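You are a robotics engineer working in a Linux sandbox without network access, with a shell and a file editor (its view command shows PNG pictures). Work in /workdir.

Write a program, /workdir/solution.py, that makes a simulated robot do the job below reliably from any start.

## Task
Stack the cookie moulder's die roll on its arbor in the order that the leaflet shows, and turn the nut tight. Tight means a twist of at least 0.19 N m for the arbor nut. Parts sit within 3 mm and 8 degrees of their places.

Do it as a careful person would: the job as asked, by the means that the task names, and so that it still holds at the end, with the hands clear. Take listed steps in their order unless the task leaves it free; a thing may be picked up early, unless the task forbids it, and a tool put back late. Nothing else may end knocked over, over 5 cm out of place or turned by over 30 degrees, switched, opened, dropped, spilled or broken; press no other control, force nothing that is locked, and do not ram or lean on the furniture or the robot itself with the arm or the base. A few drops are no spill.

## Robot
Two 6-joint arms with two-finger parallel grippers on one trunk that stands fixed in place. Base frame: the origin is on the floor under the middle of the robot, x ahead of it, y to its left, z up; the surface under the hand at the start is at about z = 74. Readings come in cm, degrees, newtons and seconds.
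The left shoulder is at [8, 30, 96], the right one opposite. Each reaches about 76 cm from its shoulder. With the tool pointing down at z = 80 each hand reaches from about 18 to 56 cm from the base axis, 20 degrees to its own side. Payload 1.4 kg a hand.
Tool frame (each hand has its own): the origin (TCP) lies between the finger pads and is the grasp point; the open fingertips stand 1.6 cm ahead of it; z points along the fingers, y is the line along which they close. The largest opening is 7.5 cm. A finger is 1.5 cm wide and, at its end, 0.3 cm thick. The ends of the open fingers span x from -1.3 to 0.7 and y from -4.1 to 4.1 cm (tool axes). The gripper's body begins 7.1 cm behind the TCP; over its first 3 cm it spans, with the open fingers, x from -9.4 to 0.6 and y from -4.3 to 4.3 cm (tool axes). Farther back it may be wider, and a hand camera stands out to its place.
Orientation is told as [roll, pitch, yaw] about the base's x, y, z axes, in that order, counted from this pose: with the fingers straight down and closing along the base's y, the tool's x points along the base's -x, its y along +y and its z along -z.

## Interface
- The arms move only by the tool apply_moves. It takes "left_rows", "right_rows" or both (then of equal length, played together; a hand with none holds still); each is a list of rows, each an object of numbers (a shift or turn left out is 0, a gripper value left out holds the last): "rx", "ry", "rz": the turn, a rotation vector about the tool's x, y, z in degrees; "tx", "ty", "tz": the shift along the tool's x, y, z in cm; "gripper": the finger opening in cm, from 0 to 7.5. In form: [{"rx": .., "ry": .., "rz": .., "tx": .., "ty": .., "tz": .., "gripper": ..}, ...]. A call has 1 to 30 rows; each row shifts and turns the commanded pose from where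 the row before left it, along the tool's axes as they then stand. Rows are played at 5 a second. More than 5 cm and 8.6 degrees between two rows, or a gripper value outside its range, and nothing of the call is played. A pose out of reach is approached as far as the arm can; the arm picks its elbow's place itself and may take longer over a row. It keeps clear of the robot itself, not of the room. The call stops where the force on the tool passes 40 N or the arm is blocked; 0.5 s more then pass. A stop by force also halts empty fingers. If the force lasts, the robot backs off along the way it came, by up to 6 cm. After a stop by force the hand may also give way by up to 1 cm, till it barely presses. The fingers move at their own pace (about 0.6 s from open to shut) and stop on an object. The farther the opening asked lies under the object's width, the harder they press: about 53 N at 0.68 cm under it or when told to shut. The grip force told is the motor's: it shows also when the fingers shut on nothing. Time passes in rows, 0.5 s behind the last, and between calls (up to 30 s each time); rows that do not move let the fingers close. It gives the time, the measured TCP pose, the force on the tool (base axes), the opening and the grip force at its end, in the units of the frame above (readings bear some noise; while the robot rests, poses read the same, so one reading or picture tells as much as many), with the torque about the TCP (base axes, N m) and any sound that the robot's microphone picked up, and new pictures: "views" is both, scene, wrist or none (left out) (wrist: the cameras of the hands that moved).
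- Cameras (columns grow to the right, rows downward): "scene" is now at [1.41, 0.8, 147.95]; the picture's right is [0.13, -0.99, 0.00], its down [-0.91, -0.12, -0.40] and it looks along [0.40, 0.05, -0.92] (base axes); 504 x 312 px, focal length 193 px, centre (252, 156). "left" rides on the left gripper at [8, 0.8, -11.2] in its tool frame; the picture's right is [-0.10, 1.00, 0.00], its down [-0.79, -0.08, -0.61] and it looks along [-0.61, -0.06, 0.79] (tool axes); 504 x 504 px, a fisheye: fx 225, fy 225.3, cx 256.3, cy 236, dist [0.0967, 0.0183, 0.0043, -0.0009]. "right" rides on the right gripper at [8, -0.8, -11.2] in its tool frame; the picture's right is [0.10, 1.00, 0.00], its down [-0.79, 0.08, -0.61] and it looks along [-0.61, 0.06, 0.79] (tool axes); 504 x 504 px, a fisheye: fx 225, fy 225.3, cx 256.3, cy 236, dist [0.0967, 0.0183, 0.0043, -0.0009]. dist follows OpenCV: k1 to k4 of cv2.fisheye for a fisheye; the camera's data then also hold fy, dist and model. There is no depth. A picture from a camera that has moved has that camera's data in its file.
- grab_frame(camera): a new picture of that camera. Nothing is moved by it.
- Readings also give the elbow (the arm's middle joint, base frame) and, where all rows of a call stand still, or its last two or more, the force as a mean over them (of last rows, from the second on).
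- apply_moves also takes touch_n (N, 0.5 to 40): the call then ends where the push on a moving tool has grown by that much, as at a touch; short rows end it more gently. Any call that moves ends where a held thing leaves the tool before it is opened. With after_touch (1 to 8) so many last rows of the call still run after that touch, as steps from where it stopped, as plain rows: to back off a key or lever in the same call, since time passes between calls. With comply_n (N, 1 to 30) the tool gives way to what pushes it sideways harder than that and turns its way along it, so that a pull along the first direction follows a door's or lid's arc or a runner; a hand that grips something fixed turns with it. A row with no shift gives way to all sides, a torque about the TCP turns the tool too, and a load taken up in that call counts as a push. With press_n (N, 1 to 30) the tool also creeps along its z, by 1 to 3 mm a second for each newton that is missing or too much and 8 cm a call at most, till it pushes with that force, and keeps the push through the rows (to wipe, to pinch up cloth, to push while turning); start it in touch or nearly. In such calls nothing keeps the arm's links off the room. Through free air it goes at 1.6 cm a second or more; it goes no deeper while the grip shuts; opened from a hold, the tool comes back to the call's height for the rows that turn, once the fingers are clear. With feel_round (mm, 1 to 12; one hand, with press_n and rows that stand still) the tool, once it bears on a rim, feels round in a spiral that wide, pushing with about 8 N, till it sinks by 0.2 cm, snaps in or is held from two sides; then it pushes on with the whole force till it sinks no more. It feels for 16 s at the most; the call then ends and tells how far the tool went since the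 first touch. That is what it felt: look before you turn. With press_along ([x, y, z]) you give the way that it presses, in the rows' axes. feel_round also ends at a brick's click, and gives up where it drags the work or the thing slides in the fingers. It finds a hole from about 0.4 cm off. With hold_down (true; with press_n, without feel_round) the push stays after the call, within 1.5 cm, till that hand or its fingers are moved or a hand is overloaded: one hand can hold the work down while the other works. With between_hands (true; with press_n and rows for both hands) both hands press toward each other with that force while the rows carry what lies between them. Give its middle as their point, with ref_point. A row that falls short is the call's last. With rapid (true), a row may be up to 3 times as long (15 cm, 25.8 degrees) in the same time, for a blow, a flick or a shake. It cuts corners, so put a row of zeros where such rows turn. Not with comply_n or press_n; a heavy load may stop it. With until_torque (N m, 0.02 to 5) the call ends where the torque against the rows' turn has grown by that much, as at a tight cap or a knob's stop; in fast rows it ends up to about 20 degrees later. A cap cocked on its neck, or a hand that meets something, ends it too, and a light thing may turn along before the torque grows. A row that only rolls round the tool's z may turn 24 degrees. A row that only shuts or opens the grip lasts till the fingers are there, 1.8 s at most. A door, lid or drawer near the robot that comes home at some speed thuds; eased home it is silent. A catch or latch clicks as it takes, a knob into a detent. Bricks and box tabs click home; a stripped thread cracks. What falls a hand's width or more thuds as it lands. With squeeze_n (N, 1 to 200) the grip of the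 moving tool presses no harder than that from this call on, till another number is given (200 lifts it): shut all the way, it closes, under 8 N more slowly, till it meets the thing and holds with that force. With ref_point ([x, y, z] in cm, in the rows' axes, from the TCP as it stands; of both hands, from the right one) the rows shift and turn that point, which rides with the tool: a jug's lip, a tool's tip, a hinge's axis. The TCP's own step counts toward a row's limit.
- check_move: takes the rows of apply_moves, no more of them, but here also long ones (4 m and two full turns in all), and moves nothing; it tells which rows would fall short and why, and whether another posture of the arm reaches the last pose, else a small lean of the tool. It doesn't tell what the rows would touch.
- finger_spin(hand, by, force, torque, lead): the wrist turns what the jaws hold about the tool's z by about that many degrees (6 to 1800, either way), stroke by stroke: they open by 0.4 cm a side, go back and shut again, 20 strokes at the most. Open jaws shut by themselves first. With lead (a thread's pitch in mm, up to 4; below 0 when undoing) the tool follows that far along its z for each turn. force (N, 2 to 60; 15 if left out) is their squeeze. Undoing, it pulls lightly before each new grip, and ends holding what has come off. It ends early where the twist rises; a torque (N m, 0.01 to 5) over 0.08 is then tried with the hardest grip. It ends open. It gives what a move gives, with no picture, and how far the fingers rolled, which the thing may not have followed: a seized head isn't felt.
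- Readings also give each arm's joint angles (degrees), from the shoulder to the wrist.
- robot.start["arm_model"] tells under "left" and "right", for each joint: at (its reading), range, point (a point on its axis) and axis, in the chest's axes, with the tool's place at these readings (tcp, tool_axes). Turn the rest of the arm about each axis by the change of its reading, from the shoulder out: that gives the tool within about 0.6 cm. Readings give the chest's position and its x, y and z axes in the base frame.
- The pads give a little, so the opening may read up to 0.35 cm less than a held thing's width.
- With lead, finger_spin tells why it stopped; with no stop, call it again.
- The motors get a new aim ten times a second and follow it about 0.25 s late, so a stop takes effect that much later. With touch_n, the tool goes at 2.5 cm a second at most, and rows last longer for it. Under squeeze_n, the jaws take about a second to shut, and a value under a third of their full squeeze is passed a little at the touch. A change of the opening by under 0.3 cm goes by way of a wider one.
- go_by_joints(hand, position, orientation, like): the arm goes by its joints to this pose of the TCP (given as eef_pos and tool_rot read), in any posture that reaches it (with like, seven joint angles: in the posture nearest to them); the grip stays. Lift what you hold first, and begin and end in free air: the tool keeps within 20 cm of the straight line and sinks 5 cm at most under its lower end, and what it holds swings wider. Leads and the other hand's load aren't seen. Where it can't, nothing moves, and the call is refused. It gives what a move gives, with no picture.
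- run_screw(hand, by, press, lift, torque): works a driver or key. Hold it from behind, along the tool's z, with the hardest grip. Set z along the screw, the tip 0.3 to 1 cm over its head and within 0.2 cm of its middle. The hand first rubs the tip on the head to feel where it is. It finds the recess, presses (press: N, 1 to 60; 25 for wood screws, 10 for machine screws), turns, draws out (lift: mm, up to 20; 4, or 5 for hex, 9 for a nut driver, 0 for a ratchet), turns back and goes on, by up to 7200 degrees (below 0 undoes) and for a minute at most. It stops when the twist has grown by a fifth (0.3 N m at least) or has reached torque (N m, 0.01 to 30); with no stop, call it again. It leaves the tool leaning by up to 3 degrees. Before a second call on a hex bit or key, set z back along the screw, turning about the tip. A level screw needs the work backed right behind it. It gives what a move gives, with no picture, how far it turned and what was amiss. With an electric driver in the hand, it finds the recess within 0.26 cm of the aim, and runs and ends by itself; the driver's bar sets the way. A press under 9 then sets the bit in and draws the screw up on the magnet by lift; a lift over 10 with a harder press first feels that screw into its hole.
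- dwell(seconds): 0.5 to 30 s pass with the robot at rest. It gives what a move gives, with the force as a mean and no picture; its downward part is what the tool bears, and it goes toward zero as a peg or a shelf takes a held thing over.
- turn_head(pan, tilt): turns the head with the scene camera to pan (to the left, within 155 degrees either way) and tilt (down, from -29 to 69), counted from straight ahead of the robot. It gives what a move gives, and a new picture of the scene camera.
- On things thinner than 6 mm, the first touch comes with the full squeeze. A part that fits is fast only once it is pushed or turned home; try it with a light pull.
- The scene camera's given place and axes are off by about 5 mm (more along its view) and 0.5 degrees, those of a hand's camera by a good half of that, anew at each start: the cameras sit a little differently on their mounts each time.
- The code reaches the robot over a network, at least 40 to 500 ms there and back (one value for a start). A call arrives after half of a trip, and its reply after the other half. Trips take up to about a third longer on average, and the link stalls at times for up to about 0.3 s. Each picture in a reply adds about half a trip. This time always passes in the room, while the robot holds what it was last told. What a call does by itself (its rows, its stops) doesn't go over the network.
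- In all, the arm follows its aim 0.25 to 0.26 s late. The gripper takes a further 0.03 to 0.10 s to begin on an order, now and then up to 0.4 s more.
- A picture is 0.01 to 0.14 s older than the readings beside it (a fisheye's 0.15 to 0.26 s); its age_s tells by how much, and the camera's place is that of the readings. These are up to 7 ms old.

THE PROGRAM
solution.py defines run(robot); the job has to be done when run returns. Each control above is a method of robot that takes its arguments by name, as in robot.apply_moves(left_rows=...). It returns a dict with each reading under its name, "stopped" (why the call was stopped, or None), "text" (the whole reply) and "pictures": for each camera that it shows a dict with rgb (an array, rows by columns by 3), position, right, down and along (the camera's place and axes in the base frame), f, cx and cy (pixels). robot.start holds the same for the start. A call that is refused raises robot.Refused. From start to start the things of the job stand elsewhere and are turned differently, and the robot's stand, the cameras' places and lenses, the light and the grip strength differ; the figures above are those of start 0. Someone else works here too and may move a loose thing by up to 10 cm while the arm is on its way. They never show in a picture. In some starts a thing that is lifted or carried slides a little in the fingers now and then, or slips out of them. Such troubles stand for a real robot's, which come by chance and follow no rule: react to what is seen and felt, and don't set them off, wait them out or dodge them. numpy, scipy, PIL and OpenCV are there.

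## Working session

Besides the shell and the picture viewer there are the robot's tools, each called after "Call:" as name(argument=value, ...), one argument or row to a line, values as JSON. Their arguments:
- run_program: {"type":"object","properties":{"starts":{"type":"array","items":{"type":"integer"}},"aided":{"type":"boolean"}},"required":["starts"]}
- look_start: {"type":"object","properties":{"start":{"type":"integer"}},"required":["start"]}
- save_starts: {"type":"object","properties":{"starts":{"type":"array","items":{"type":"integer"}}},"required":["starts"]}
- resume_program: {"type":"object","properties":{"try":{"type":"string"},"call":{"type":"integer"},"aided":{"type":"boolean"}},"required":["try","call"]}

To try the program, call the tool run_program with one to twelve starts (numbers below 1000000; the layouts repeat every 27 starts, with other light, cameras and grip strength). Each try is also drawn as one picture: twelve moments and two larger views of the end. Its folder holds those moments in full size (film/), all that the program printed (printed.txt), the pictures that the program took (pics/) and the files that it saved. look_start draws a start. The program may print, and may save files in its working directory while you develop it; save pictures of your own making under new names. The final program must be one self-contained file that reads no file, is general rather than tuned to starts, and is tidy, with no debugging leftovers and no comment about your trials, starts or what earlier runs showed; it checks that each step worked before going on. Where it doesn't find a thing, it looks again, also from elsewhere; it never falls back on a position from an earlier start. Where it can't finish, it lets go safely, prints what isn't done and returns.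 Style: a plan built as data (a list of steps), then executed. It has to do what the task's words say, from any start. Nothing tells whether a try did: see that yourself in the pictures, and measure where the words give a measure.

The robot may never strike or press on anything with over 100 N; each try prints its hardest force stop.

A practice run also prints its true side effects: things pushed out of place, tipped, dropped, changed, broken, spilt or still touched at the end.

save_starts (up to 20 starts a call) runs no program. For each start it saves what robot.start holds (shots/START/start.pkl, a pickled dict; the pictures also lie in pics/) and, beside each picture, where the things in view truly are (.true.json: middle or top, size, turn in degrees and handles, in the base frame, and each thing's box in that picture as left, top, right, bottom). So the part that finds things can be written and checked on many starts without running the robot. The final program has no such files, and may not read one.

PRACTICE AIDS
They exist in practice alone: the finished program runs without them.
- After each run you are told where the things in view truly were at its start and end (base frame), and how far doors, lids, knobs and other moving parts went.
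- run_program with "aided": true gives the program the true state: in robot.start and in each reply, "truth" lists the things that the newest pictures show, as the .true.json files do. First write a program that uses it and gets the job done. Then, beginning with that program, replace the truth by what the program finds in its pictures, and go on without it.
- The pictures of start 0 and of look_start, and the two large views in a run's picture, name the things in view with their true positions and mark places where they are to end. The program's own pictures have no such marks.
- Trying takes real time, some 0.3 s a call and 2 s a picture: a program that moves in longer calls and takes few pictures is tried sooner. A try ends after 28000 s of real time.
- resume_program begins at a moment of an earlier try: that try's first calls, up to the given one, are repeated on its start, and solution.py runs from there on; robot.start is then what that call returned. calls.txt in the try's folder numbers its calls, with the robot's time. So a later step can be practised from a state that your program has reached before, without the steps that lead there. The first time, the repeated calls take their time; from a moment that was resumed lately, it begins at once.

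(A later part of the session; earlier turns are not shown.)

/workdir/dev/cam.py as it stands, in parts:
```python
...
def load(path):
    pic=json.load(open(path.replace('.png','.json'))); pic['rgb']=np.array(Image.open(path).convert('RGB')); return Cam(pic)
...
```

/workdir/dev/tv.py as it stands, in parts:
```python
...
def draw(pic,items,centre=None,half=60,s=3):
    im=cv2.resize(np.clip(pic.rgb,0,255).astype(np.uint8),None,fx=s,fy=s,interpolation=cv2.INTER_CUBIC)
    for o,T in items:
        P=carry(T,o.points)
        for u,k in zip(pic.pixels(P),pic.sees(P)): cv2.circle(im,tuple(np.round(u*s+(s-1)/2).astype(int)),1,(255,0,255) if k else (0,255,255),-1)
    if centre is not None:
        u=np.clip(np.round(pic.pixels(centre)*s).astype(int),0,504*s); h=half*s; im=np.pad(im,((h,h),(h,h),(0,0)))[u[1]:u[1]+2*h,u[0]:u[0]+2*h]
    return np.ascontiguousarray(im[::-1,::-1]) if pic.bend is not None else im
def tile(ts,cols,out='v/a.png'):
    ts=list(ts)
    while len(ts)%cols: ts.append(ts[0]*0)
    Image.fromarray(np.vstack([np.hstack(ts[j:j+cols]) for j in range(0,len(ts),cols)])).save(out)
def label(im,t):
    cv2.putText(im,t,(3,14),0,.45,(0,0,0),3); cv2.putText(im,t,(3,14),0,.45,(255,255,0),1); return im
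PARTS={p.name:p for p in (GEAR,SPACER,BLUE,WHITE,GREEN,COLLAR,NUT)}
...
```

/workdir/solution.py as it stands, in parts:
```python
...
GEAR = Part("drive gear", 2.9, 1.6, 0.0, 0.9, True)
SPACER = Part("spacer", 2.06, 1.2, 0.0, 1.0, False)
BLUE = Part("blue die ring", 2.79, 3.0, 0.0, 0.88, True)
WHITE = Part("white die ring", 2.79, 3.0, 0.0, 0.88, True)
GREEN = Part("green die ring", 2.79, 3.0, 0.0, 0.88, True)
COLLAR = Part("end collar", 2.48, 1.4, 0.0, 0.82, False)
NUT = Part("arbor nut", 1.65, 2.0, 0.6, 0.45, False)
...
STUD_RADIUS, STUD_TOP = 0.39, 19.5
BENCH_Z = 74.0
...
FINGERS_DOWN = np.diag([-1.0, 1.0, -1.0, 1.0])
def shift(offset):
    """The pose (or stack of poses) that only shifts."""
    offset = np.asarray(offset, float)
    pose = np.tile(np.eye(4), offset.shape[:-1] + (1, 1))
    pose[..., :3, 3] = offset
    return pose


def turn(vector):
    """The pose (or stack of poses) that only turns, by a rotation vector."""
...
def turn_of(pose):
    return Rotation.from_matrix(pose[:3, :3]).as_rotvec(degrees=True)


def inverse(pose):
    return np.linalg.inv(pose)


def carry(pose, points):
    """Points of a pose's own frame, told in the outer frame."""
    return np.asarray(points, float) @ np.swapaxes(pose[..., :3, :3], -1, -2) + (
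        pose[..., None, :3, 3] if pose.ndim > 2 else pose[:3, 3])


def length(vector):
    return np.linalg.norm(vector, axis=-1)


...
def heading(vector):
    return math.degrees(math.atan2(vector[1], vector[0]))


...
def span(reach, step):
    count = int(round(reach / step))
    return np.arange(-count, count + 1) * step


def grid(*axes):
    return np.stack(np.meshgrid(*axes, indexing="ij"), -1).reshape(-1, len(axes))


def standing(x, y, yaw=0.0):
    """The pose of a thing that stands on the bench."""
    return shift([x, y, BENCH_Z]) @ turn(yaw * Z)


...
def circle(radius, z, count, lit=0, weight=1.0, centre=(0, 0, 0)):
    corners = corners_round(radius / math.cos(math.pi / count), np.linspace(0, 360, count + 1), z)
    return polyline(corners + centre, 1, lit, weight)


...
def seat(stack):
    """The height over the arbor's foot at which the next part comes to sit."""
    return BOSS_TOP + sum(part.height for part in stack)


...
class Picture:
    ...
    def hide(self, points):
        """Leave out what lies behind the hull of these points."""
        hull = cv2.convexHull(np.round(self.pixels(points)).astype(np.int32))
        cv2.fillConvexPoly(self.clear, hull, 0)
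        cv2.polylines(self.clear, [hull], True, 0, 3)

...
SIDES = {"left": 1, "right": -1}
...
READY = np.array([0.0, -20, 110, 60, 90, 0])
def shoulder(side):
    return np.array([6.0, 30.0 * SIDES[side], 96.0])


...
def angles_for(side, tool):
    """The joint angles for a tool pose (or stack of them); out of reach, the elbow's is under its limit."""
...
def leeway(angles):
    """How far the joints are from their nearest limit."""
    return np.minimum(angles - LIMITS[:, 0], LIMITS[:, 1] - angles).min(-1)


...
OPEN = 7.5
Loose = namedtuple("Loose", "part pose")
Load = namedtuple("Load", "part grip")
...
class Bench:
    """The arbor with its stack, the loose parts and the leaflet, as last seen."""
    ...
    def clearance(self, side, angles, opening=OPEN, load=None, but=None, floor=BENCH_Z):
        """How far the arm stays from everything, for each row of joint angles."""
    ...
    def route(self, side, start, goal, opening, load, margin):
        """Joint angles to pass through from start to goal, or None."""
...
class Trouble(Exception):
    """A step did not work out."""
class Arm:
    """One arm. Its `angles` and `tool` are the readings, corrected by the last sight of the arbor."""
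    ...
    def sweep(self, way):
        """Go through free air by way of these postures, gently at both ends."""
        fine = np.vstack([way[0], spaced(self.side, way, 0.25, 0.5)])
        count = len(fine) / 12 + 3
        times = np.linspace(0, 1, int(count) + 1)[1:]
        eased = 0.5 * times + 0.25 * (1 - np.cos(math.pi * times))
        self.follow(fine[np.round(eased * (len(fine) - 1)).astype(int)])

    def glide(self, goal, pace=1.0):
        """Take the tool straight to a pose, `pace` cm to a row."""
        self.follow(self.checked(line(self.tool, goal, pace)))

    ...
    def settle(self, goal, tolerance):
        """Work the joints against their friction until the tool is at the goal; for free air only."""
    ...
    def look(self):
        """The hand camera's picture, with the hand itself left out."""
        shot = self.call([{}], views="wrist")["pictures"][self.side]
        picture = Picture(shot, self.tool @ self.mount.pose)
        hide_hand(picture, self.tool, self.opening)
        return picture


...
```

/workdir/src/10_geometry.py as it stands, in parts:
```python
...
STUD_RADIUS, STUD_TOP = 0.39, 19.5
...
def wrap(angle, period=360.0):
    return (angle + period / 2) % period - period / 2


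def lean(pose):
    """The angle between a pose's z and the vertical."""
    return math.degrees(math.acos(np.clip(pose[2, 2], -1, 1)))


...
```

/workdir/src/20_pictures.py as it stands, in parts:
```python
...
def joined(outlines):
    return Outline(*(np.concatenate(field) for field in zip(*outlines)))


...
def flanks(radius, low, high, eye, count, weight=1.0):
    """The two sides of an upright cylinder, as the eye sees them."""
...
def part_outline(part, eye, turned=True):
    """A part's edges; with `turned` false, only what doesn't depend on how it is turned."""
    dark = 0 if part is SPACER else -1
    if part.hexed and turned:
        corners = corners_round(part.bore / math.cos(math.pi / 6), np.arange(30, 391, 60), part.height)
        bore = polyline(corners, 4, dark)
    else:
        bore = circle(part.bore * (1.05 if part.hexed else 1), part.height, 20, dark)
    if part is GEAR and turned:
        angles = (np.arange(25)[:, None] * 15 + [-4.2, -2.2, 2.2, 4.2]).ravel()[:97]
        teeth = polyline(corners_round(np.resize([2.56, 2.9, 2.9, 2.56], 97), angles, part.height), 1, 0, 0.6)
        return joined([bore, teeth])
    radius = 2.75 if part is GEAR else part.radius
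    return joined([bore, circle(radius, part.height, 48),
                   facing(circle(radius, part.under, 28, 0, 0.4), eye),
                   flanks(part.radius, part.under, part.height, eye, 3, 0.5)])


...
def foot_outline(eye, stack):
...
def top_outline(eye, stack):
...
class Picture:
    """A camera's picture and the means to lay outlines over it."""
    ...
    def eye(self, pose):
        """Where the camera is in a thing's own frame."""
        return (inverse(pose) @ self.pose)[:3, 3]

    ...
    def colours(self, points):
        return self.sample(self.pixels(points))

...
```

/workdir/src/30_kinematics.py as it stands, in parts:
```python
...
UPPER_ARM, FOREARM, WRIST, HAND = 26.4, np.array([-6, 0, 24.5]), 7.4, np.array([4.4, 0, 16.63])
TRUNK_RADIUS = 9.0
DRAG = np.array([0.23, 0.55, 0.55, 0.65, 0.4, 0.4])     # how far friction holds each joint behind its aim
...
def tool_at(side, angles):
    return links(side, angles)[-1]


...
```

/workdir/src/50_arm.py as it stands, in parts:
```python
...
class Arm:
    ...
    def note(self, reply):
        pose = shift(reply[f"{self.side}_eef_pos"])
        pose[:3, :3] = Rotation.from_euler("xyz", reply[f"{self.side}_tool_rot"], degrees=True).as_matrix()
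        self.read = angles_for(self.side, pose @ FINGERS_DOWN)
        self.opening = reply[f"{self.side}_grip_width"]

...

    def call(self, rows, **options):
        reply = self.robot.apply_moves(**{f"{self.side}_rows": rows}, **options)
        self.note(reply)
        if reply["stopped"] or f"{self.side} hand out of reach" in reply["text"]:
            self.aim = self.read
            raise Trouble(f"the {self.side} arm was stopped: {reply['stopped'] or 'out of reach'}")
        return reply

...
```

View /workdir/v/a.png

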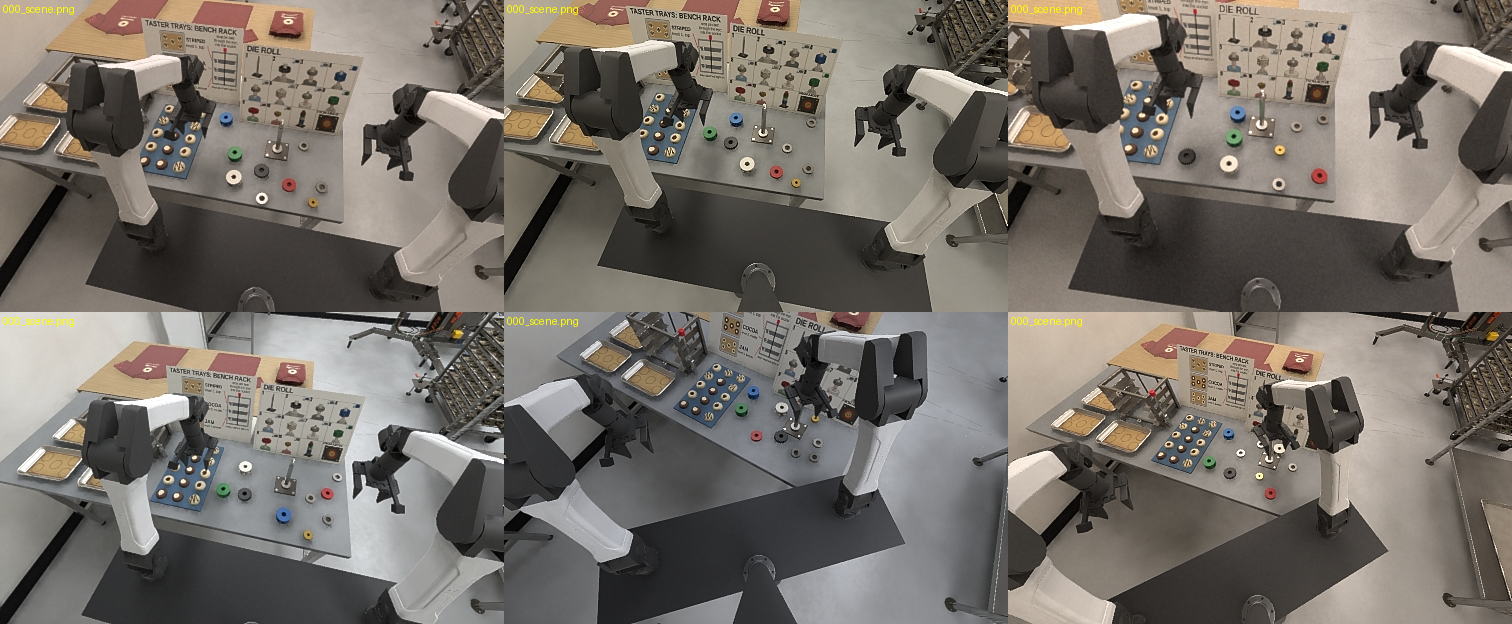

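```bash
cd /workdir
cat > src/70_job.py <<'EOF'


# ---------------------------------------------------------------- the job's steps

Grasp = namedtuple("Grasp", "arm azimuth tilt cost")

FINGERTIP = np.array([(0.7, 0, 1.5), (-0.1, 0, 1.6)])
HOVER = STUD_TOP + 2.4      # a held part this high leaves the stud's tip in the camera's view


def grasp_pose(part, pose, azimuth, tilt):
    """The tool's pose on a level part: fingers at its rim, leaning `tilt` from the `azimuth` side."""
    facing_way = turn(np.asarray(azimuth, float)[..., None] * Z) @ turn(-tilt * Y) @ FINGERS_DOWN
    depth = min(part.height - max(part.under, 0.15), 2.0)
    pinch = np.array([-0.1, 0, 1.1]) if depth < 1.5 else np.array([-0.3, 0, 0.5])
    lowest = carry(turn(-tilt * Y) @ FINGERS_DOWN, FINGERTIP - pinch)[:, 2].min()
    return shift(pose[:3, 3] + (part.height - depth - lowest) * Z) @ facing_way @ shift(-pinch)


class Job:
    def __init__(self, robot):
        self.robot, self.bench = robot, Bench()
        self.arms = [Arm(robot, side) for side in SIDES]

    # -------- getting about

    def travel(self, arm, goal):
        """Take the arm to these joint angles, clear of everything."""
        for margin in (3.0, 2.0, 1.2):
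            way = self.bench.route(arm.side, arm.angles, goal, arm.opening, arm.load, margin)
            if way is not None:
                return arm.sweep(way)
        raise Trouble(f"no free way for the {arm.side} arm")

    def on_arbor(self, grip, height, yaw):
        """The tool's pose that holds a part on the arbor's axis."""
        return self.bench.arbor @ shift(height * Z) @ turn(np.asarray(yaw, float)[..., None] * Z) @ inverse(grip)

    def arbor_costs(self, side, part, grip, yaws):
        """How awkward it is to thread a part on at each of these yaws."""
        hover, low = (angles_for(side, self.on_arbor(grip, height, yaws)) for height in (HOVER, STUD_TOP - 6))
        room = np.minimum(leeway(hover), leeway(low))
        return np.where(room < 4, np.inf, 0.02 * np.abs(hover[:, 5]) + 20 / np.maximum(room, 1))

    # -------- looking

    def sight_arbor(self, arm, picture):
        """Correct the arm's readings by where its camera sees the arbor."""
        for rough in ((False, True) if arm.sighted else (True,)):
            fit = fit_arbor(picture, self.bench.arbor, self.bench.stack, rough)
            if fit.found > 0.5:
                arm.offset = angles_for(arm.side, self.bench.arbor @ inverse(fit.pose) @ arm.tool) - arm.read
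                arm.sighted = True
                return
        raise Trouble("the arbor is not to be made out")

    def sight_load(self, arm, picture):
        """See how the part sits in the fingers."""
        part, grip = arm.load
        pose = arm.tool @ grip
        middle = shift(part.height / 2 * Z)
        axes = grip[:3, :3]
        slides = shift(grid(span(0.9, 0.1), span(0.1, 0.1), span(0.9, 0.1)) @ axes)
        tips = middle @ turn(span(12, 4)[:, None] * axes[1]) @ inverse(middle)
        fit = fit_part(picture, part, pose, (slides @ tips[:, None]).reshape(-1, 4, 4), (3, 3, 3, 0.5, 0.5, 0.5))
        if fit.found < 0.5:
            raise Trouble(f"the {part.name} is not to be made out in the hand")
        arm.load = Load(part, inverse(arm.tool) @ fit.pose)

    def sight_loose(self, arm, thing, reach):
        fit = fit_part(arm.look(), thing.part, thing.pose, shift(grid(span(reach, 0.15), span(reach, 0.15), span(0.6, 0.6))),
                       (0.7, 0.7, 1, 2, 2, 1))
        if fit.found < 0.55:
            raise Trouble(f"the {thing.part.name} is not where it was")
        return fit.pose

    def visit_arbor(self, arm):
        """Take a first close look at the arbor, to correct this arm's readings."""
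        foot = self.bench.arbor[:3, 3]
        azimuth = heading(foot - shoulder(arm.side))
        for tilt in (20, 25, 30, 35, 40):
            tool = shift(foot + (STUD_TOP + 5) * Z) @ turn(azimuth * Z) @ shift(-2 * X) @ turn(-tilt * Y) @ FINGERS_DOWN
            angles = angles_for(arm.side, tool)
            if leeway(angles) > 5:
                self.travel(arm, angles)
                return self.sight_arbor(arm, arm.look())
        raise Trouble(f"the {arm.side} arm does not reach the arbor")

    # -------- picking up

    def grasps(self, arm, thing):
        """The ways to take a loose part so that it can go on the arbor."""
        azimuths = heading(thing.pose[:3, 3] - shoulder(arm.side)) + span(100, 10)
        for tilt in range(10, 46, 5):
            tools = grasp_pose(thing.part, thing.pose, azimuths, tilt)
            poses = [angles_for(arm.side, tools @ shift(-back * Z)) for back in (0, 3.5, 7)]
            room = np.min([leeway(angles) for angles in poses], 0)
            gap = np.min([self.bench.clearance(arm.side, angles, but=thing, floor=BENCH_Z - 9) for angles in poses], 0)
            cost = self.arbor_costs(arm.side, thing.part, inverse(tools[0]) @ thing.pose, span(180, 10))
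            cost = np.sort(cost)[5] + 0.1 * abs(tilt - 20) + 0.015 * np.abs(poses[0][:, 5])
            for azimuth, room_there, gap_there, cost_there in zip(azimuths, room, gap, cost):
                if room_there > 4 and gap_there > 0.5 and cost_there < np.inf:
                    yield Grasp(arm, azimuth, tilt, cost_there + 20 / room_there + 6 / min(gap_there, 4))

    def pick(self, thing, grasp):
        arm, part = grasp.arm, thing.part
        arm.grip(OPEN)
        self.travel(arm, angles_for(arm.side, grasp_pose(part, thing.pose, *grasp[1:3]) @ shift(-7 * Z)))
        pose = self.sight_loose(arm, thing, 2.5)
        goal = grasp_pose(part, pose, *grasp[1:3])
        arm.glide(goal @ shift(-2.5 * Z), 1.5)
        pose = self.sight_loose(arm, Loose(part, pose), 0.6)
        goal = grasp_pose(part, pose, *grasp[1:3])
        arm.glide(shift(0.2 * Z) @ goal, 0.7)
        arm.settle(goal, 0.1)
        grip = inverse(arm.tool) @ pose
        grip[1, 3] = 0
        arm.grip(0, squeeze_n=40)
        if abs(arm.opening + 0.2 - 2 * part.radius) > 0.45:
            raise Trouble(f"the fingers missed the {part.name}")
        arm.load = Load(part, grip)
        self.bench.loose = [other for other in self.bench.loose if other is not thing]
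        arm.glide(shift(1.5 * Z) @ arm.tool @ shift(-5 * Z), 1.0)

    # -------- threading on

    def hover(self, arm):
        """Bring the held part over the stud, and tell the yaw at which it is to go on."""
        part = arm.load.part
        yaws = np.arange(30, 360, 60) if part.hexed else span(180, 5)
        yaw = yaws[np.argmin(self.arbor_costs(arm.side, part, arm.load.grip, yaws))]
        self.travel(arm, angles_for(arm.side, self.on_arbor(arm.load.grip, HOVER, yaw)))
        for _ in range(4):
            picture = arm.look()
            self.sight_load(arm, picture)
            picture.hide(carry(arm.tool @ arm.load.grip, hull_of(part)))
            self.sight_arbor(arm, picture)
            goal = self.on_arbor(arm.load.grip, HOVER, yaw)
            away = inverse(goal) @ arm.tool
            if length(away[:3, 3]) < 0.4 and length(turn_of(away)) < 2:
                return yaw
            arm.glide(goal)
            arm.settle(goal, 0.15)
        raise Trouble(f"the {part.name} does not come to rest over the stud")

    def height(self, arm):
        """How high over the arbor's foot the held part is."""
        return (inverse(self.bench.arbor) @ arm.tool @ arm.load.grip)[2, 3]

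    def thread(self, arm):
        part = arm.load.part
        yaw = self.hover(arm)
        grip = arm.load.grip
        arm.glide(self.on_arbor(grip, STUD_TOP + 0.6, yaw), 0.5)
        arm.settle(self.on_arbor(grip, STUD_TOP + 0.4, yaw), 0.08)
        tip = carry(self.bench.arbor, STUD_TOP * Z)
        heights = np.arange(STUD_TOP, 0, -0.1)
        free = [carry(inverse(self.on_arbor(grip, height, yaw)), tip)[2] > -6.1 for height in heights]
        lowest = max(heights[free].min(), seat(self.bench.stack))
        height = STUD_TOP
        while height > lowest:
            height = max(height - 1.2, lowest)
            arm.glide(self.on_arbor(grip, height, yaw), 0.4)
            for twist in (4, -4, 8, -8, 14, -14):
                if self.height(arm) < height + 0.5:
                    break
                arm.glide(self.on_arbor(grip, height, yaw + twist), 0.4)
            else:
                raise Trouble(f"the {part.name} sticks on the arbor")
        arm.grip(OPEN)
        arm.load = None
        self.bench.stack.append(part)
        arm.glide(self.on_arbor(grip, HOVER, yaw), 1.5)


def hull_of(part):
    return np.concatenate([circle(part.radius, z, 16).points for z in (0, part.height)])
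EOF
cat > dev/harness.py <<'EOF'


# ======== development harness
import pickle as _pk, time as _time
np.set_printoptions(suppress=True, linewidth=200, precision=2)
LOG = []
class Tap:
    def __init__(s, robot): s._r = robot; s.start = robot.start; s.Refused = robot.Refused; s.n = 0; s.last = robot.start; s.truth = robot.start.get('truth')
    def __getattr__(s, name):
        f = getattr(s._r, name)
        def g(**k):
            r = f(**k); s.n += 1
            if 't' in r: s.last = r
            if r.get('truth'): s.truth = r['truth']
            LOG.append(('call', s.n, name, {a: b for a, b in k.items() if 'rows' not in a}, {a: b for a, b in r.items() if a != 'truth'}))
            if r.get('stopped') or 'sound' in r['text'] or 'out of reach' in r['text']: say('NOTE', r.get('stopped'), [l for l in r['text'].splitlines() if 'sound' in l or 'reach' in l])
            return r
        return g
TAP = None
def say(*a):
    print('#%d' % TAP.n, *[('%.2f' % x if isinstance(x, (float, np.floating)) else x) for x in a])
def six(T): return np.r_[T[:3, 3], turn_of(T)]
_fp, _fa = fit_part, fit_arbor
def fit_part(picture, part, expected, offsets, doubt):
    f = _fp(picture, part, expected, offsets, doubt)
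    LOG.append(('part', TAP.n, picture.pose, picture.clear.astype(bool), part.name, expected, f))
    say('  fit', part.name, f.found, 'd', f.pose[:3, 3] - expected[:3, 3], turn_of(f.pose @ inverse(expected)).round(1))
    return f
def fit_arbor(picture, expected, stack, rough):
    f = _fa(picture, expected, stack, rough)
    LOG.append(('arbor', TAP.n, picture.pose, picture.clear.astype(bool), [p.name for p in stack], expected, f))
    say('  fit arbor', f.found, 'tip d', carry(f.pose, STUD_TOP * Z) - carry(expected, STUD_TOP * Z), turn_of(f.pose @ inverse(expected)).round(1))
    return f
def save():
    out = []
    for e in LOG:
        if e[0] in ('part', 'arbor'): e = (*e[:3], np.packbits(e[3]), *e[4:6], tuple(e[6]))
        elif e[0] == 'call':
            r = dict(e[4]); r['pictures'] = {c: {a: (cv2.imencode('.png', b)[1] if a == 'rgb' else b) for a, b in p.items()} for c, p in r.get('pictures', {}).items()}
            e = (*e[:4], r)
        out.append(e)
    _pk.dump(out, open('log.pkl', 'wb'))
def trace_moves():
    for name in ('glide', 'settle'):
        def wrap_(f, name=name):
            def g(self, goal, *a, **k):
                n = TAP.n; r = f(self, goal, *a, **k)
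                say(' ', name, TAP.n - n, goal[:3, 3], 'err', self.tool[:3, 3] - goal[:3, 3], turn_of(self.tool @ inverse(goal)).round(1), 'F', TAP.last[self.side + '_contact_force'], 'w', self.opening)
                return r
            return g
        setattr(Arm, name, wrap_(getattr(Arm, name)))
EOF
cat > dev/x1.py <<'EOF'
def run(robot):
    global TAP
    TAP = Tap(robot); trace_moves()
    try:
        job = Job(TAP); b = job.bench
        kinds = {p.name: p for p in (GEAR, SPACER, BLUE, WHITE, GREEN, COLLAR, NUT)}
        b.loose = [Loose(kinds[t['name']], standing(*t['centre'][:2])) for t in {(t['name'], tuple(t['centre'])): t for t in robot.start['truth']}.values() if t['name'] in kinds]
        b.arbor = standing(47, -13.96); b.leaflet = standing(62, -14)
        left, right = job.arms
        job.travel(left, READY + [-30, 0, 0, 0, 0, 0])
        job.visit_arbor(right); say('offset', right.offset)
        for part in (GEAR, SPACER, BLUE):
            options = [(g, t) for t in b.loose if t.part is part for g in job.grasps(right, t)]
            g, t = min(options, key=lambda o: o[0].cost); say('GRASP', part.name, t.pose[:2, 3], *g[1:])
            job.pick(t, g); job.thread(right)
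            right.look()
    except Trouble as e:
        say('TROUBLE', e)
    finally:
        save()
EOF
cat > dev/mk.sh <<'EOF'
#!/bin/sh
cd /workdir; if [ -z "$1" ]; then cat src/*.py > solution.py; else cat src/*.py dev/harness.py dev/$1.py > solution.py; fi; python3 -m py_compile solution.py && rm -rf __pycache__
EOF
chmod +x dev/mk.sh; dev/mk.sh x1; python3 - <<'EOF'
import pickle
s=pickle.load(open('/workdir/shots/0/start.pkl','rb')); print(s.keys()); 
L=pickle.load(open('/workdir/runs/005_start0/log.pkl','rb')); print(L[0][1]['text']); print(type(L[0][1].get('truth')), [ (type(r.get('truth')), str(r.get('truth'))[:300]) for t,r,c in L[2:3]])
EOF
```

```text
dict_keys(['stopped', 'text', 't', 'left_eef_pos', 'left_tool_rot', 'left_contact_force', 'left_ft_torque', 'left_grip_width', 'left_finger_force', 'left_joint angles', 'left_elbow', 'right_eef_pos', 'right_tool_rot', 'right_contact_force', 'right_ft_torque', 'right_grip_width', 'right_finger_force', 'right_joint angles', 'right_elbow', 'chest position', 'chest axes', 'head pan, tilt', 'pictures', 'arm_model'])
t: 1.5
left_eef_pos: [39.15, 30.02, 89.16]
left_tool_rot: [0.8, 1.2, -0.8]
left_contact_force: [-0.3, 0.0, -0.1]
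left_ft_torque: [0.02, 0.02, -0.01]
left_grip_width: 7.51
left_finger_force: 0.0
left_joint angles: [0.4, 26.3, 0.0, 92.6, 62.3, 90.8, -0.4]
left_elbow: [19.7, 29.9, 119.7]
right_eef_pos: [36.36, -29.97, 98.77]
right_tool_rot: [0.7, -14.9, -0.1]
right_contact_force: [4.3, 0.0, 1.3]
right_ft_torque: [0.0, 0.05, -0.02]
right_grip_width: 7.51
right_finger_force: 0.2
right_joint angles: [-0.3, 2.6, 0.0, 99.5, 63.0, 89.3, -0.3]
right_elbow: [9.18, -29.99, 122.4]
right joints allow a turn about the tool's z of: [120.0, -120.0]
chest position: [-0.0, 0.0, 96.0]
chest axes: [[1.0, 0.0, 0.0], [0.0, 1.0, 0.0], [0.0, 0.0, 1.0]]
head pan, tilt: [7.6, 66.2]
<class 'list'> [(<class 'list'>, "[{'name': 'drive gear', 'centre': [38.3, -2.3, 74.8], 'size': [5.7, 5.8, 1.6], 'yaw': -16.0, 'tilt': 0, 'foot_top_z': [74.0, 75.6]}, {'name': 'spacer', 'centre': [34.6, -32.6, 74.6], 'size': [4.2, 4.2, 1.2], 'yaw': 158.0, 'tilt': 0, 'foot_top_z': [74.0, 75.2]}, {'name': 'blue die ring', 'centre': [3")]
```

```bash
cd /workdir; python3 - <<'EOF'
p='/workdir/src/50_arm.py'; s=open(p).read()
s=s.replace('''    def call(self, rows''','''    def anchor(self):
        """Aim the motors where the arm is, so that their aim is known."""
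        pose, self.aim = tool_at(self.side, self.read) @ FINGERS_DOWN, self.read
        self.note(self.robot.go_by_joints(
            hand=self.side, position=pose[:3, 3].tolist(), like=np.insert(self.read, 2, 0).tolist(),
            orientation=Rotation.from_matrix(pose[:3, :3]).as_euler("xyz", degrees=True).tolist()))

    def call(self, rows''')
open(p,'w').write(s)
p='/workdir/dev/x1.py'; s=open(p).read()
s=s.replace("        job.travel(left","        for a in job.arms: a.anchor(); say('anchor', a.aim-a.read, TAP.last['t'])\n        job.travel(left")
open(p,'w').write(s)
EOF
dev/mk.sh x1
```

```text
(no output)
```

Call:
run_program(
  starts=[0],
  aided=true,
)

```text
start 0: the program ran to its end; ended at 37 s after 20 calls; force stops 0; side effects: wj gear is still touched; picture: runs/006_start0/film.png
truly, at the start (base frame, cm): drive gear middle [38.3, -2.3, 74.8], turned -16.0 degrees; spacer middle [34.6, -32.6, 74.6], turned 158.0 degrees; blue die ring middle [31.3, 9.9, 75.5], turned -172.0 degrees; spacer middle [32.6, -13.4, 74.6], turned -168.0 degrees; white die ring middle [43.3, 12.1, 75.5], turned 67.0 degrees; spacer middle [46.1, 2.3, 74.6], turned -102.0 degrees; green die ring middle [54.1, 7.7, 75.5], turned 57.0 degrees; end collar middle [27.5, -4.9, 74.7], turned -168.0 degrees; arbor nut middle [56.8, -15.3, 75.0], turned -145.0 degrees; cocoa cookie middle [38.6, 28.2, 75.8], turned -169.0 degrees; jam cookie middle [38.5, 35.2, 75.8], turned 31.0 degrees; cocoa cookie middle [45.2, 28.3, 75.8], turned 31.0 degrees; cocoa cookie middle [31.9, 28.1, 75.8], turned -147.0 degrees; jam cookie middle [45.2, 35.4, 75.8], turned -73.0 degrees; cookie board middle [45.0, 28.2, 74.5], turned -90.0 degrees; cocoa cookie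 middle [31.9, 35.1, 75.8], turned 87.0 degrees
truly, at the end (base frame, cm): drive gear middle [46.8, -14.6, 96.2], turned -30.0 degrees; spacer middle [34.6, -32.6, 74.6], turned 158.0 degrees; blue die ring middle [31.3, 9.9, 75.5], turned -172.0 degrees; spacer middle [32.6, -13.4, 74.6], turned -168.0 degrees; white die ring middle [43.3, 12.1, 75.5], turned 67.0 degrees; spacer middle [46.1, 2.3, 74.6], turned -102.0 degrees; green die ring middle [54.1, 7.7, 75.5], turned 57.0 degrees; end collar middle [27.5, -4.9, 74.7], turned -168.0 degrees; arbor nut middle [56.8, -15.3, 75.0], turned -145.0 degrees; stop pin middle [51.0, 43.2, 84.8], turned 180.0 degrees; leaflet middle [71.2, -16.7, 87.3], turned -89.0 degrees; cocoa cookie middle [31.9, 35.1, 75.8], turned 87.0 degrees; jam cookie middle [38.5, 35.2, 75.8], turned 31.0 degrees; cocoa cookie middle [31.9, 28.1, 75.8], turned -147.0 degrees; cocoa cookie middle [38.6, 28.2, 75.8], turned -169.0 degrees; jam cookie middle [45.2, 35.4, 75.8], turned -73.0 degrees
#1 anchor [-0.09  0.   -0.    0.   -0.1   0.01] 1.00
#2 anchor [ 0.04  0.   -0.    0.    0.   -0.06] 1.90
#5   fit arbor 0.96 tip d [-0.39 -0.19 -0.37] [ 2.9  3.4 -3.5]
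#5 offset [ 1.94 -1.57  2.03 -2.52  3.15 -2.89]
#5 GRASP drive gear [38.3 -2.3] 40.62 20 3.29
#8   fit drive gear 0.89 d [-0.35 -0.45 -0.02] [ -0.3   0.2 -16.1]
#9   glide 1 [36.95 -3.62 78.13] err [0.01 0.02 0.08] [ 0.2 -0.1  0.1] F [-4.7, -4.0, 0.9] w 7.51
#10   fit drive gear 0.78 d [0.01 0.01 0.16] [0.1 0.2 0.2]
#11   glide 1 [37.61 -3.05 76.14] err [-0.    0.05  0.13] [ 0.2  0.1 -0.1] F [-4.8, -3.4, 2.4] w 7.51
#12   settle 1 [37.61 -3.05 75.94] err [-0.05  0.01  0.08] [ 0.3 -0.1  0. ] F [0.3, 0.2, 1.5] w 7.51
#14   glide 1 [36.21 -4.22 82.11] err [-0.17 -0.15 -0.55] [-0.6  0.7  0.1] F [3.4, 1.4, -1.1] w 5.69
#16   fit drive gear 0.83 d [-0.19 -0.11  0.36] [-0.2  0.2  0.1]
#16   fit arbor 0.72 tip d [-0.28 -0.74 -0.32] [ 1.9 -1.1 -0.3]
#17   glide 1 [ 46.73 -14.09  97.41] err [-0.3  -0.13 -0.76] [-0.7  1.3  0. ] F [7.5, 2.2, 1.4] w 5.69
#19   settle 2 [ 46.73 -14.09  97.41] err [ 0.03  0.01 -0.01] [-0.2 -0.   0.1] F [-1.3, -0.5, -2.5] w 5.69
#20   fit drive gear 0.87 d [ 0.21  0.12 -0.15] [ 0.3 -0.2  0.4]
#20   fit arbor 0.00 tip d [-0.27  0.01 -0.1 ] [ 0.8 -1.2  0.3]
#20   fit arbor 0.43 tip d [-0.37 -0.07 -0.08] [ 1.1 -1.5  0.2]
#20 TROUBLE the arbor is not to be made out
```

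```bash
cd /workdir; cat > dev/show.py <<'EOF'
# usage: show.py RUN n1 n2 ... [-h half] [-s scale] [-c cols]: pictures of these calls with the fits laid over
exec(open('dev/tv.py').read())
import argparse
def load(run):
    d=glob.glob(f'runs/{int(run):03d}_*')[0]; L=pickle.load(open(d+'/log.pkl','rb')); calls={e[1]:e for e in L if e[0]=='call'}
    return L,calls
def shot_of(calls,n):
    k=max(m for m in calls if m<=n and calls[m][4].get('pictures'))
    s=dict(next(iter(calls[k][4]['pictures'].values()))); s['rgb']=cv2.imdecode(s['rgb'],1); return s
def pic_of(calls,e):
    p=Picture(shot_of(calls,e[1]),e[2]); p.clear=np.unpackbits(e[3])[:p.clear.size].reshape(p.clear.shape).copy(); return p
if __name__=='__main__':
    ap=argparse.ArgumentParser(); ap.add_argument('run'); ap.add_argument('n',nargs='*',type=int); ap.add_argument('-H',type=int,default=110); ap.add_argument('-s',type=int,default=3); ap.add_argument('-c',type=int,default=2); ap.add_argument('-r',action='store_true'); a=ap.parse_args()
    L,calls=load(a.run); tiles=[]
    for n in a.n:
        es=[e for e in L if e[0] in('part','arbor') and e[1]==n]; items=[]
        if not es:
            p=Picture(shot_of(calls,n)); tiles.append(label(draw(p,[],carry(p.pose,[0,0,10]),a.H,a.s),str(n))); continue
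        for e in es:
            p=pic_of(calls,e); T=e[6][0]; eye=p.eye(T)
            if e[0]=='part': items.append((part_outline(PARTS[e[4]],eye),T)); c=T[:3,3]
            else: st=[PARTS[k] for k in e[4]]; items+=[(foot_outline(eye,st),T),(top_outline(eye,st),T)]; c=carry(T,[0,0,14])
        tiles.append(label(draw(p,[] if a.r else items,c,a.H,a.s),str(n)))
    tile(tiles,min(a.c,len(tiles)))
EOF
python3 dev/show.py 6 16 20 -H 130
```

```text
(no output)
```

View /workdir/v/a.png

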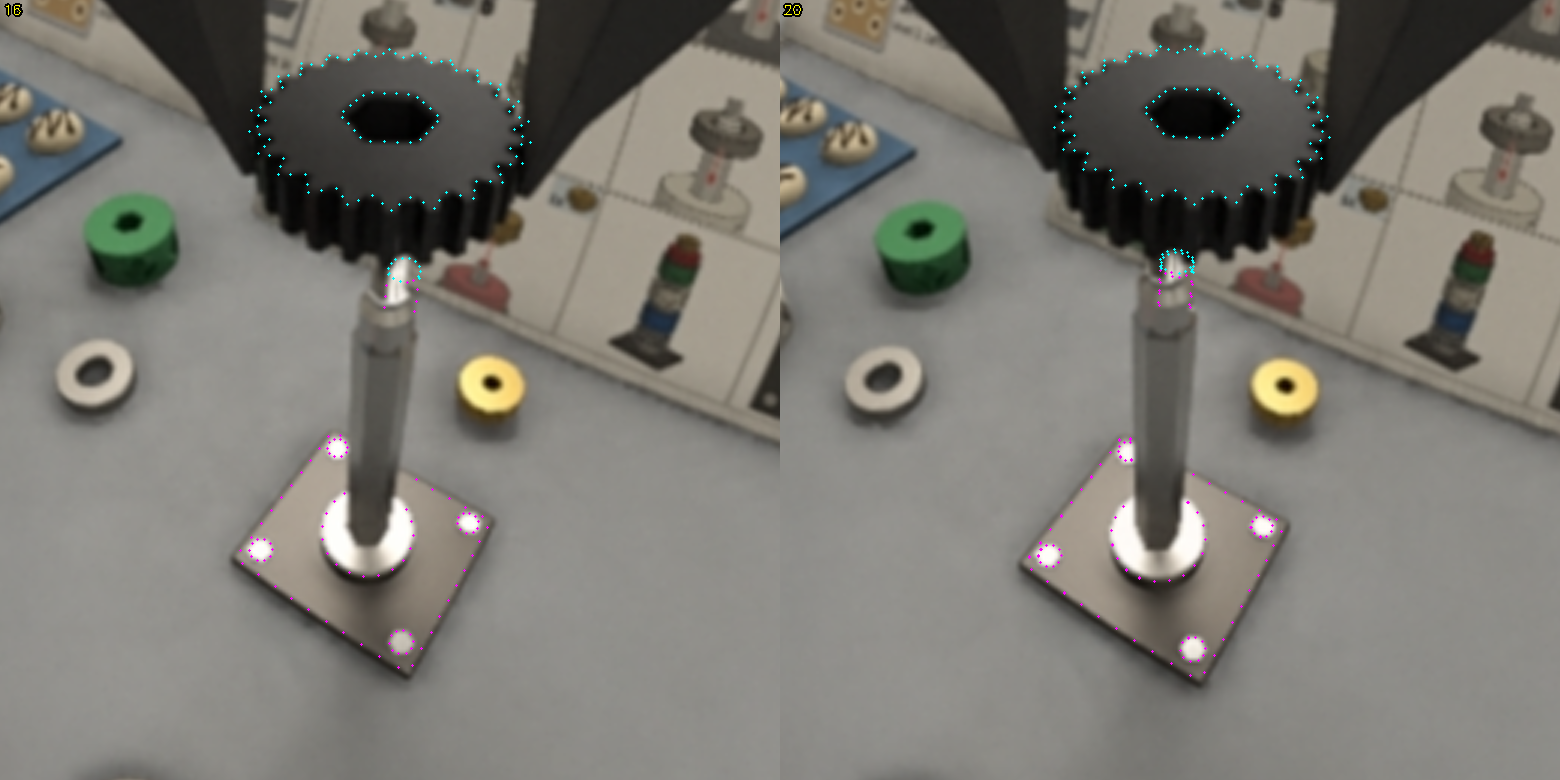

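```bash
cd /workdir; cat > dev/t5.py <<'EOF'
exec(open('dev/show.py').read().split("if __name__")[0])
L,calls=load(6); tiles=[]
for e in L:
    if e[0]=='part':
        p=pic_of(calls,e); T=e[6][0]; print(e[1],(inverse(p.pose)@T)[:3,3],turn_of(inverse(p.pose)@T))
        g=grid(span(3.5,.014),span(3.5,.014),[1.6]).reshape(501,501,3); im=np.clip(p.colours(carry(T,g))/255,0,1)**.6*255; im=np.ascontiguousarray(im.astype(np.uint8))
        for u in part_outline(GEAR,p.eye(T)).points: cv2.circle(im,(int(u[1]/.014+250),int(u[0]/.014+250)),1,(255,0,255),-1)
        tiles.append(im)
tile(tiles,2)
EOF
python3 dev/t5.py
```

```text
8 [-0.69 -6.64 20.28] [ -34.62 -141.48  -78.54]
10 [-0.54 -3.65 16.98] [ -34.11 -140.89  -78.41]
16 [-0.53 -2.   14.75] [ -34.37 -140.71  -78.65]
20 [-0.54 -2.01 15.04] [ -34.75 -140.73  -77.99]
```

View /workdir/v/a.png

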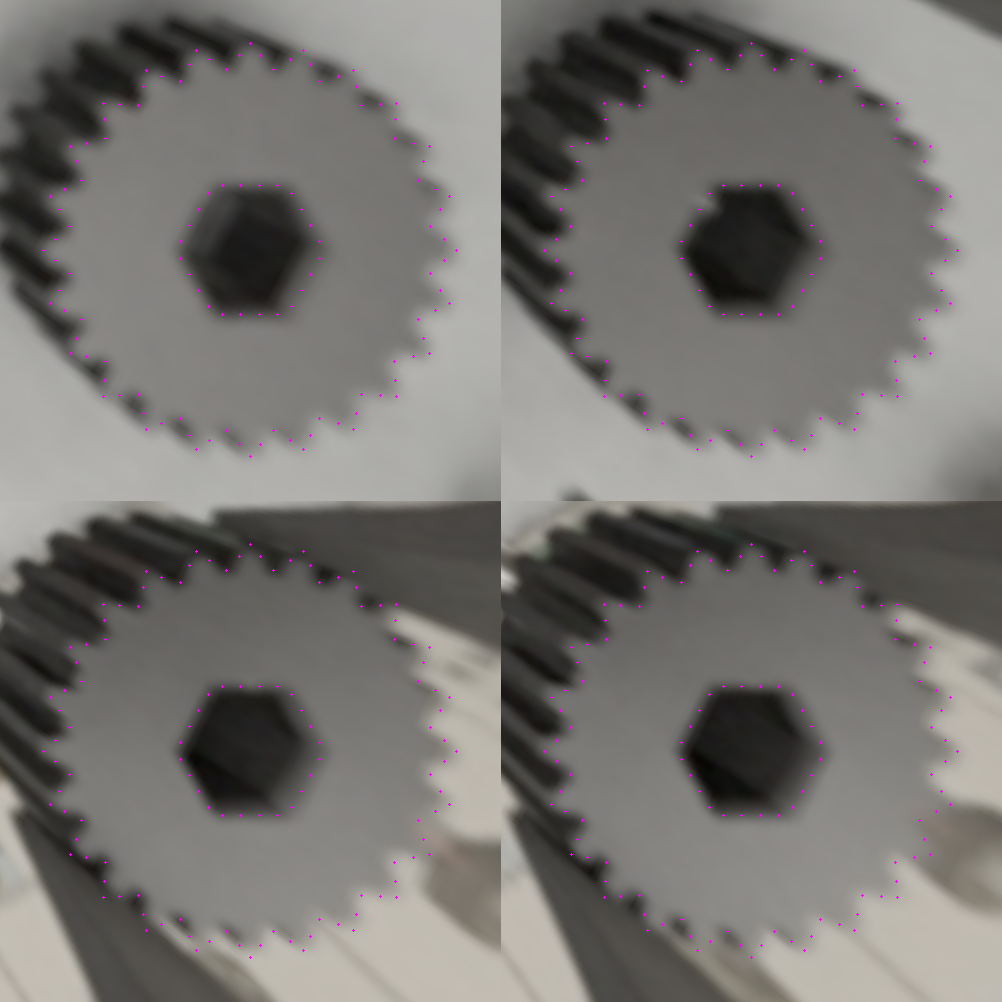

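```bash
cd /workdir; python3 - <<'EOF'
p='/workdir/src/70_job.py'; s=open(p).read()
s=s.replace('''HOVER = STUD_TOP + 2.4      # a held part this high leaves the stud's tip in the camera's view
''','')
s=s.replace('''class Job:''','''def hover_height(part, grip):
    """How high a held part has to be for the hand's camera to see the stud's tip under it."""
    eye = carry(inverse(grip), CAMERA)
    return STUD_TOP + 0.5 + (part.radius + STUD_RADIUS) * eye[2] / (length(eye[:2]) - part.radius)


class Job:''')
s=s.replace("for height in (HOVER, STUD_TOP - 6))","\n                      for height in (hover_height(part, grip), STUD_TOP - 6))").replace("yaws)) \n","yaws))\n")
s=s.replace("        self.travel(arm, angles_for(arm.side, self.on_arbor(arm.load.grip, HOVER, yaw)))","        height = hover_height(*arm.load)\n        self.travel(arm, angles_for(arm.side, self.on_arbor(arm.load.grip, height, yaw)))")
s=s.replace("goal = self.on_arbor(arm.load.grip, HOVER, yaw)","goal = self.on_arbor(arm.load.grip, height, yaw)")
s=s.replace("arm.glide(self.on_arbor(grip, HOVER, yaw), 1.5)","arm.glide(self.on_arbor(grip, hover_height(part, grip), yaw), 1.5)")
open(p,'w').write(s)
p='/workdir/src/30_kinematics.py'; s=open(p).read()
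s=s.replace("TRUNK_RADIUS","CAMERA = np.array([8.0, 0, -11.1])\nTRUNK_RADIUS")
open(p,'w').write(s)
p='/workdir/src/20_pictures.py'; s=open(p).read()
s=s.replace("[2.56, 2.9, 2.9, 2.56]","[2.58, 2.83, 2.83, 2.58]")
s=s.replace("return joined([bore, teeth])","return joined([bore, teeth, flanks(2.85, 0, part.height, eye, 4)])")
open(p,'w').write(s)
p='/workdir/dev/harness.py'; s=open(p).read()
s=s.replace("{a: b for a, b in r.items() if a != 'truth'}","dict(r)")
s+='''
def true_of(name, near):
    ts = [t for t in (TAP.truth or []) if t['name'] == name]
    return min(ts, key=lambda t: length(np.array(t['centre']) - near)) if ts else None
_sa = Job.sight_arbor
def sight_arbor(self, arm, picture):
    _sa(self, arm, picture)
    if arm.load:
        T = arm.tool @ arm.load.grip; c = carry(T, arm.load.part.height / 2 * Z); t = true_of(arm.load.part.name, c)
        if t: say('  HELD est-true', c - t['centre'], 'yaw', float(wrap(heading(T[:2, 0]) - t['yaw'], 60)), 'tilt', lean(T), t['tilt'], 'offset', arm.offset.round(1))
Job.sight_arbor = sight_arbor
'''
open(p,'w').write(s)
EOF
dev/mk.sh x1
```

```text
(no output)
```

Call:
run_program(
  starts=[0],
  aided=true,
)

```text
start 0: the program ran to its end; ended at 154 s after 99 calls; force stops 0; side effects: none; picture: runs/007_start0/film.png
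truly, at the start (base frame, cm): drive gear middle [38.3, -2.3, 74.8], turned -16.0 degrees; spacer middle [34.6, -32.6, 74.6], turned 158.0 degrees; blue die ring middle [31.3, 9.9, 75.5], turned -172.0 degrees; spacer middle [32.6, -13.4, 74.6], turned -168.0 degrees; white die ring middle [43.3, 12.1, 75.5], turned 67.0 degrees; spacer middle [46.1, 2.3, 74.6], turned -102.0 degrees; green die ring middle [54.1, 7.7, 75.5], turned 57.0 degrees; end collar middle [27.5, -4.9, 74.7], turned -168.0 degrees; arbor nut middle [56.8, -15.3, 75.0], turned -145.0 degrees; cocoa cookie middle [38.6, 28.2, 75.8], turned -169.0 degrees; jam cookie middle [38.5, 35.2, 75.8], turned 31.0 degrees; cocoa cookie middle [45.2, 28.3, 75.8], turned 31.0 degrees; cocoa cookie middle [31.9, 28.1, 75.8], turned -147.0 degrees; jam cookie middle [45.2, 35.4, 75.8], turned -73.0 degrees; cookie board middle [45.0, 28.2, 74.5], turned -90.0 degrees; cocoa cookie middle [31.9, 35.1, 75.8], turned 87.0 degrees
truly, at the end (base frame, cm): drive gear middle [47.0, -14.0, 77.0], turned -30.0 degrees; blue die ring middle [47.0, -14.0, 80.5], turned 150.0 degrees; spacer middle [32.6, -13.4, 74.6], turned -168.0 degrees; white die ring middle [43.3, 12.1, 75.5], turned 67.0 degrees; spacer middle [46.1, 2.3, 74.6], turned -102.0 degrees; green die ring middle [54.1, 7.7, 75.5], turned 57.0 degrees; end collar middle [27.5, -4.9, 74.7], turned -168.0 degrees; arbor nut middle [56.8, -15.3, 75.0], turned -145.0 degrees; stop pin middle [51.0, 43.2, 84.8], turned 180.0 degrees; leaflet middle [71.2, -16.7, 87.3], turned -89.0 degrees; cocoa cookie middle [31.9, 35.1, 75.8], turned 87.0 degrees; jam cookie middle [38.5, 35.2, 75.8], turned 31.0 degrees; cocoa cookie middle [31.9, 28.1, 75.8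], turned -147.0 degrees; cocoa cookie middle [38.6, 28.2, 75.8], turned -169.0 degrees; jam cookie middle [45.2, 35.4, 75.8], turned -73.0 degrees; striped cookie middle [32.1, 21.1, 75.9], turned 115.0 degrees
-0.2  0.4 -0. ] F [0.4, 0.6, 0.3] w 4.01
#60   glide 1 [ 46.4  -14.15  90.36] err [-0.14  0.02 -0.09] [-0.3  0.6  0.2] F [0.7, -0.6, -0.3] w 4.01
#61   glide 1 [ 46.4  -14.15  89.16] err [-0.1  -0.08 -0.46] [-0.3  0.5 -0.2] F [2.2, 0.8, 0.6] w 4.01
#62   glide 1 [ 46.4  -14.15  87.96] err [-0.14 -0.1  -0.48] [-0.2  0.6 -0. ] F [2.5, -0.2, 1.6] w 4.01
#63   glide 1 [ 46.4  -14.15  86.86] err [-0.22  0.04 -0.32] [-0.3  0.5  0.2] F [-3.8, -2.3, -0.1] w 4.01
#65   glide 1 [ 46.4  -14.15  97.97] err [ 0.12  0.03 -0.57] [ 0.   0.1 -0.1] F [-5.4, -2.0, -3.4] w 7.51
#66 GRASP blue die ring [31.3  9.9] 57.62 20 3.59
#69   fit blue die ring 0.92 d [-0.41 -0.64  0.05] [0.4 0.5 6.2]
#70   glide 1 [30.19  8.16 79.05] err [0.22 0.   0.13] [ 0.1 -0.1 -0.2] F [0.8, 0.6, 0.5] w 7.51
#71   fit blue die ring 0.88 d [0.15 0.02 0.06] [1.1 0.3 2.9]
#72   glide 1 [30.8   8.9  76.96] err [0.09 0.05 0.14] [ 0.2 -0.2 -0.2] F [0.1, 0.7, 0.9] w 7.51
#80   settle 8 [30.8   8.9  76.76] err [0.03 0.04 0.  ] [ 0.1 -0.1 -0.1] F [0.2, -1.1, 0.7] w 7.51
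#82   glide 1 [29.87  7.51 82.98] err [ 0.01 -0.18 -0.44] [-0.3  0.3  0. ] F [1.6, 1.9, -3.2] w 5.47
#84   fit blue die ring 0.70 d [-0.04  0.04  0.19] [-0.4  0.6 -0.6]
#84   fit arbor 0.86 tip d [ 0.11 -0.22 -0.03] [-0.1 -0.  -0.4]
#84   HELD est-true [ 0.18  0.07 -0.11] yaw 0.08 tilt 0.90 1 offset [ 2.1 -1.9  2.7 -3.   2.9 -3.2]
#85   glide 1 [ 46.64 -14.07  96.56] err [-0.2   0.08 -0.61] [-0.3  0.9  0.2] F [-0.9, 0.4, 0.3] w 5.47
#88   settle 3 [ 46.64 -14.07  96.36] err [-0.02  0.01 -0.08] [-0.   0.2 -0.1] F [-0.1, -0.6, -2.3] w 5.47
#89   glide 1 [ 46.64 -14.07  94.76] err [-0.13 -0.01 -0.12] [-0.1  0.3  0.2] F [7.5, 3.3, 1.1] w 5.47
#90   glide 1 [ 46.64 -14.07  93.56] err [-0.   -0.09 -0.01] [-0.1  0.2 -0.1] F [-1.4, -0.3, 0.5] w 5.47
#91   glide 1 [ 46.64 -14.07  92.36] err [-0.07  0.04  0.01] [0.1 0.3 0. ] F [0.0, 0.0, 1.7] w 5.47
#92   glide 1 [ 46.64 -14.07  91.16] err [-0.12  0.06 -0.01] [0.2 0.4 0.1] F [-0.6, -0.2, 0.7] w 5.47
#93   glide 1 [ 46.64 -14.07  89.96] err [-0.12  0.02  0.03] [ 0.2  0.5 -0. ] F [-0.6, 0.8, 0.9] w 5.47
#94   glide 1 [ 46.64 -14.07  88.76] err [-0.11  0.02 -0.07] [0.1 0.4 0.3] F [-0.6, 0.8, 0.3] w 5.47
#95   glide 1 [ 46.64 -14.07  87.56] err [-0.16  0.06  0.07] [0.1 0.4 0.1] F [-0.2, -0.9, 0.4] w 5.47
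#96   glide 1 [ 46.64 -14.07  86.96] err [-0.1  -0.02  0.07] [0.  0.5 0. ] F [-0.2, 0.3, 1.1] w 5.47
#98   glide 1 [ 46.64 -14.07 100.08] err [0.23 0.04 0.29] [ 0.3 -0.6 -0.1] F [-5.7, -2.6, -3.0] w 7.47
```

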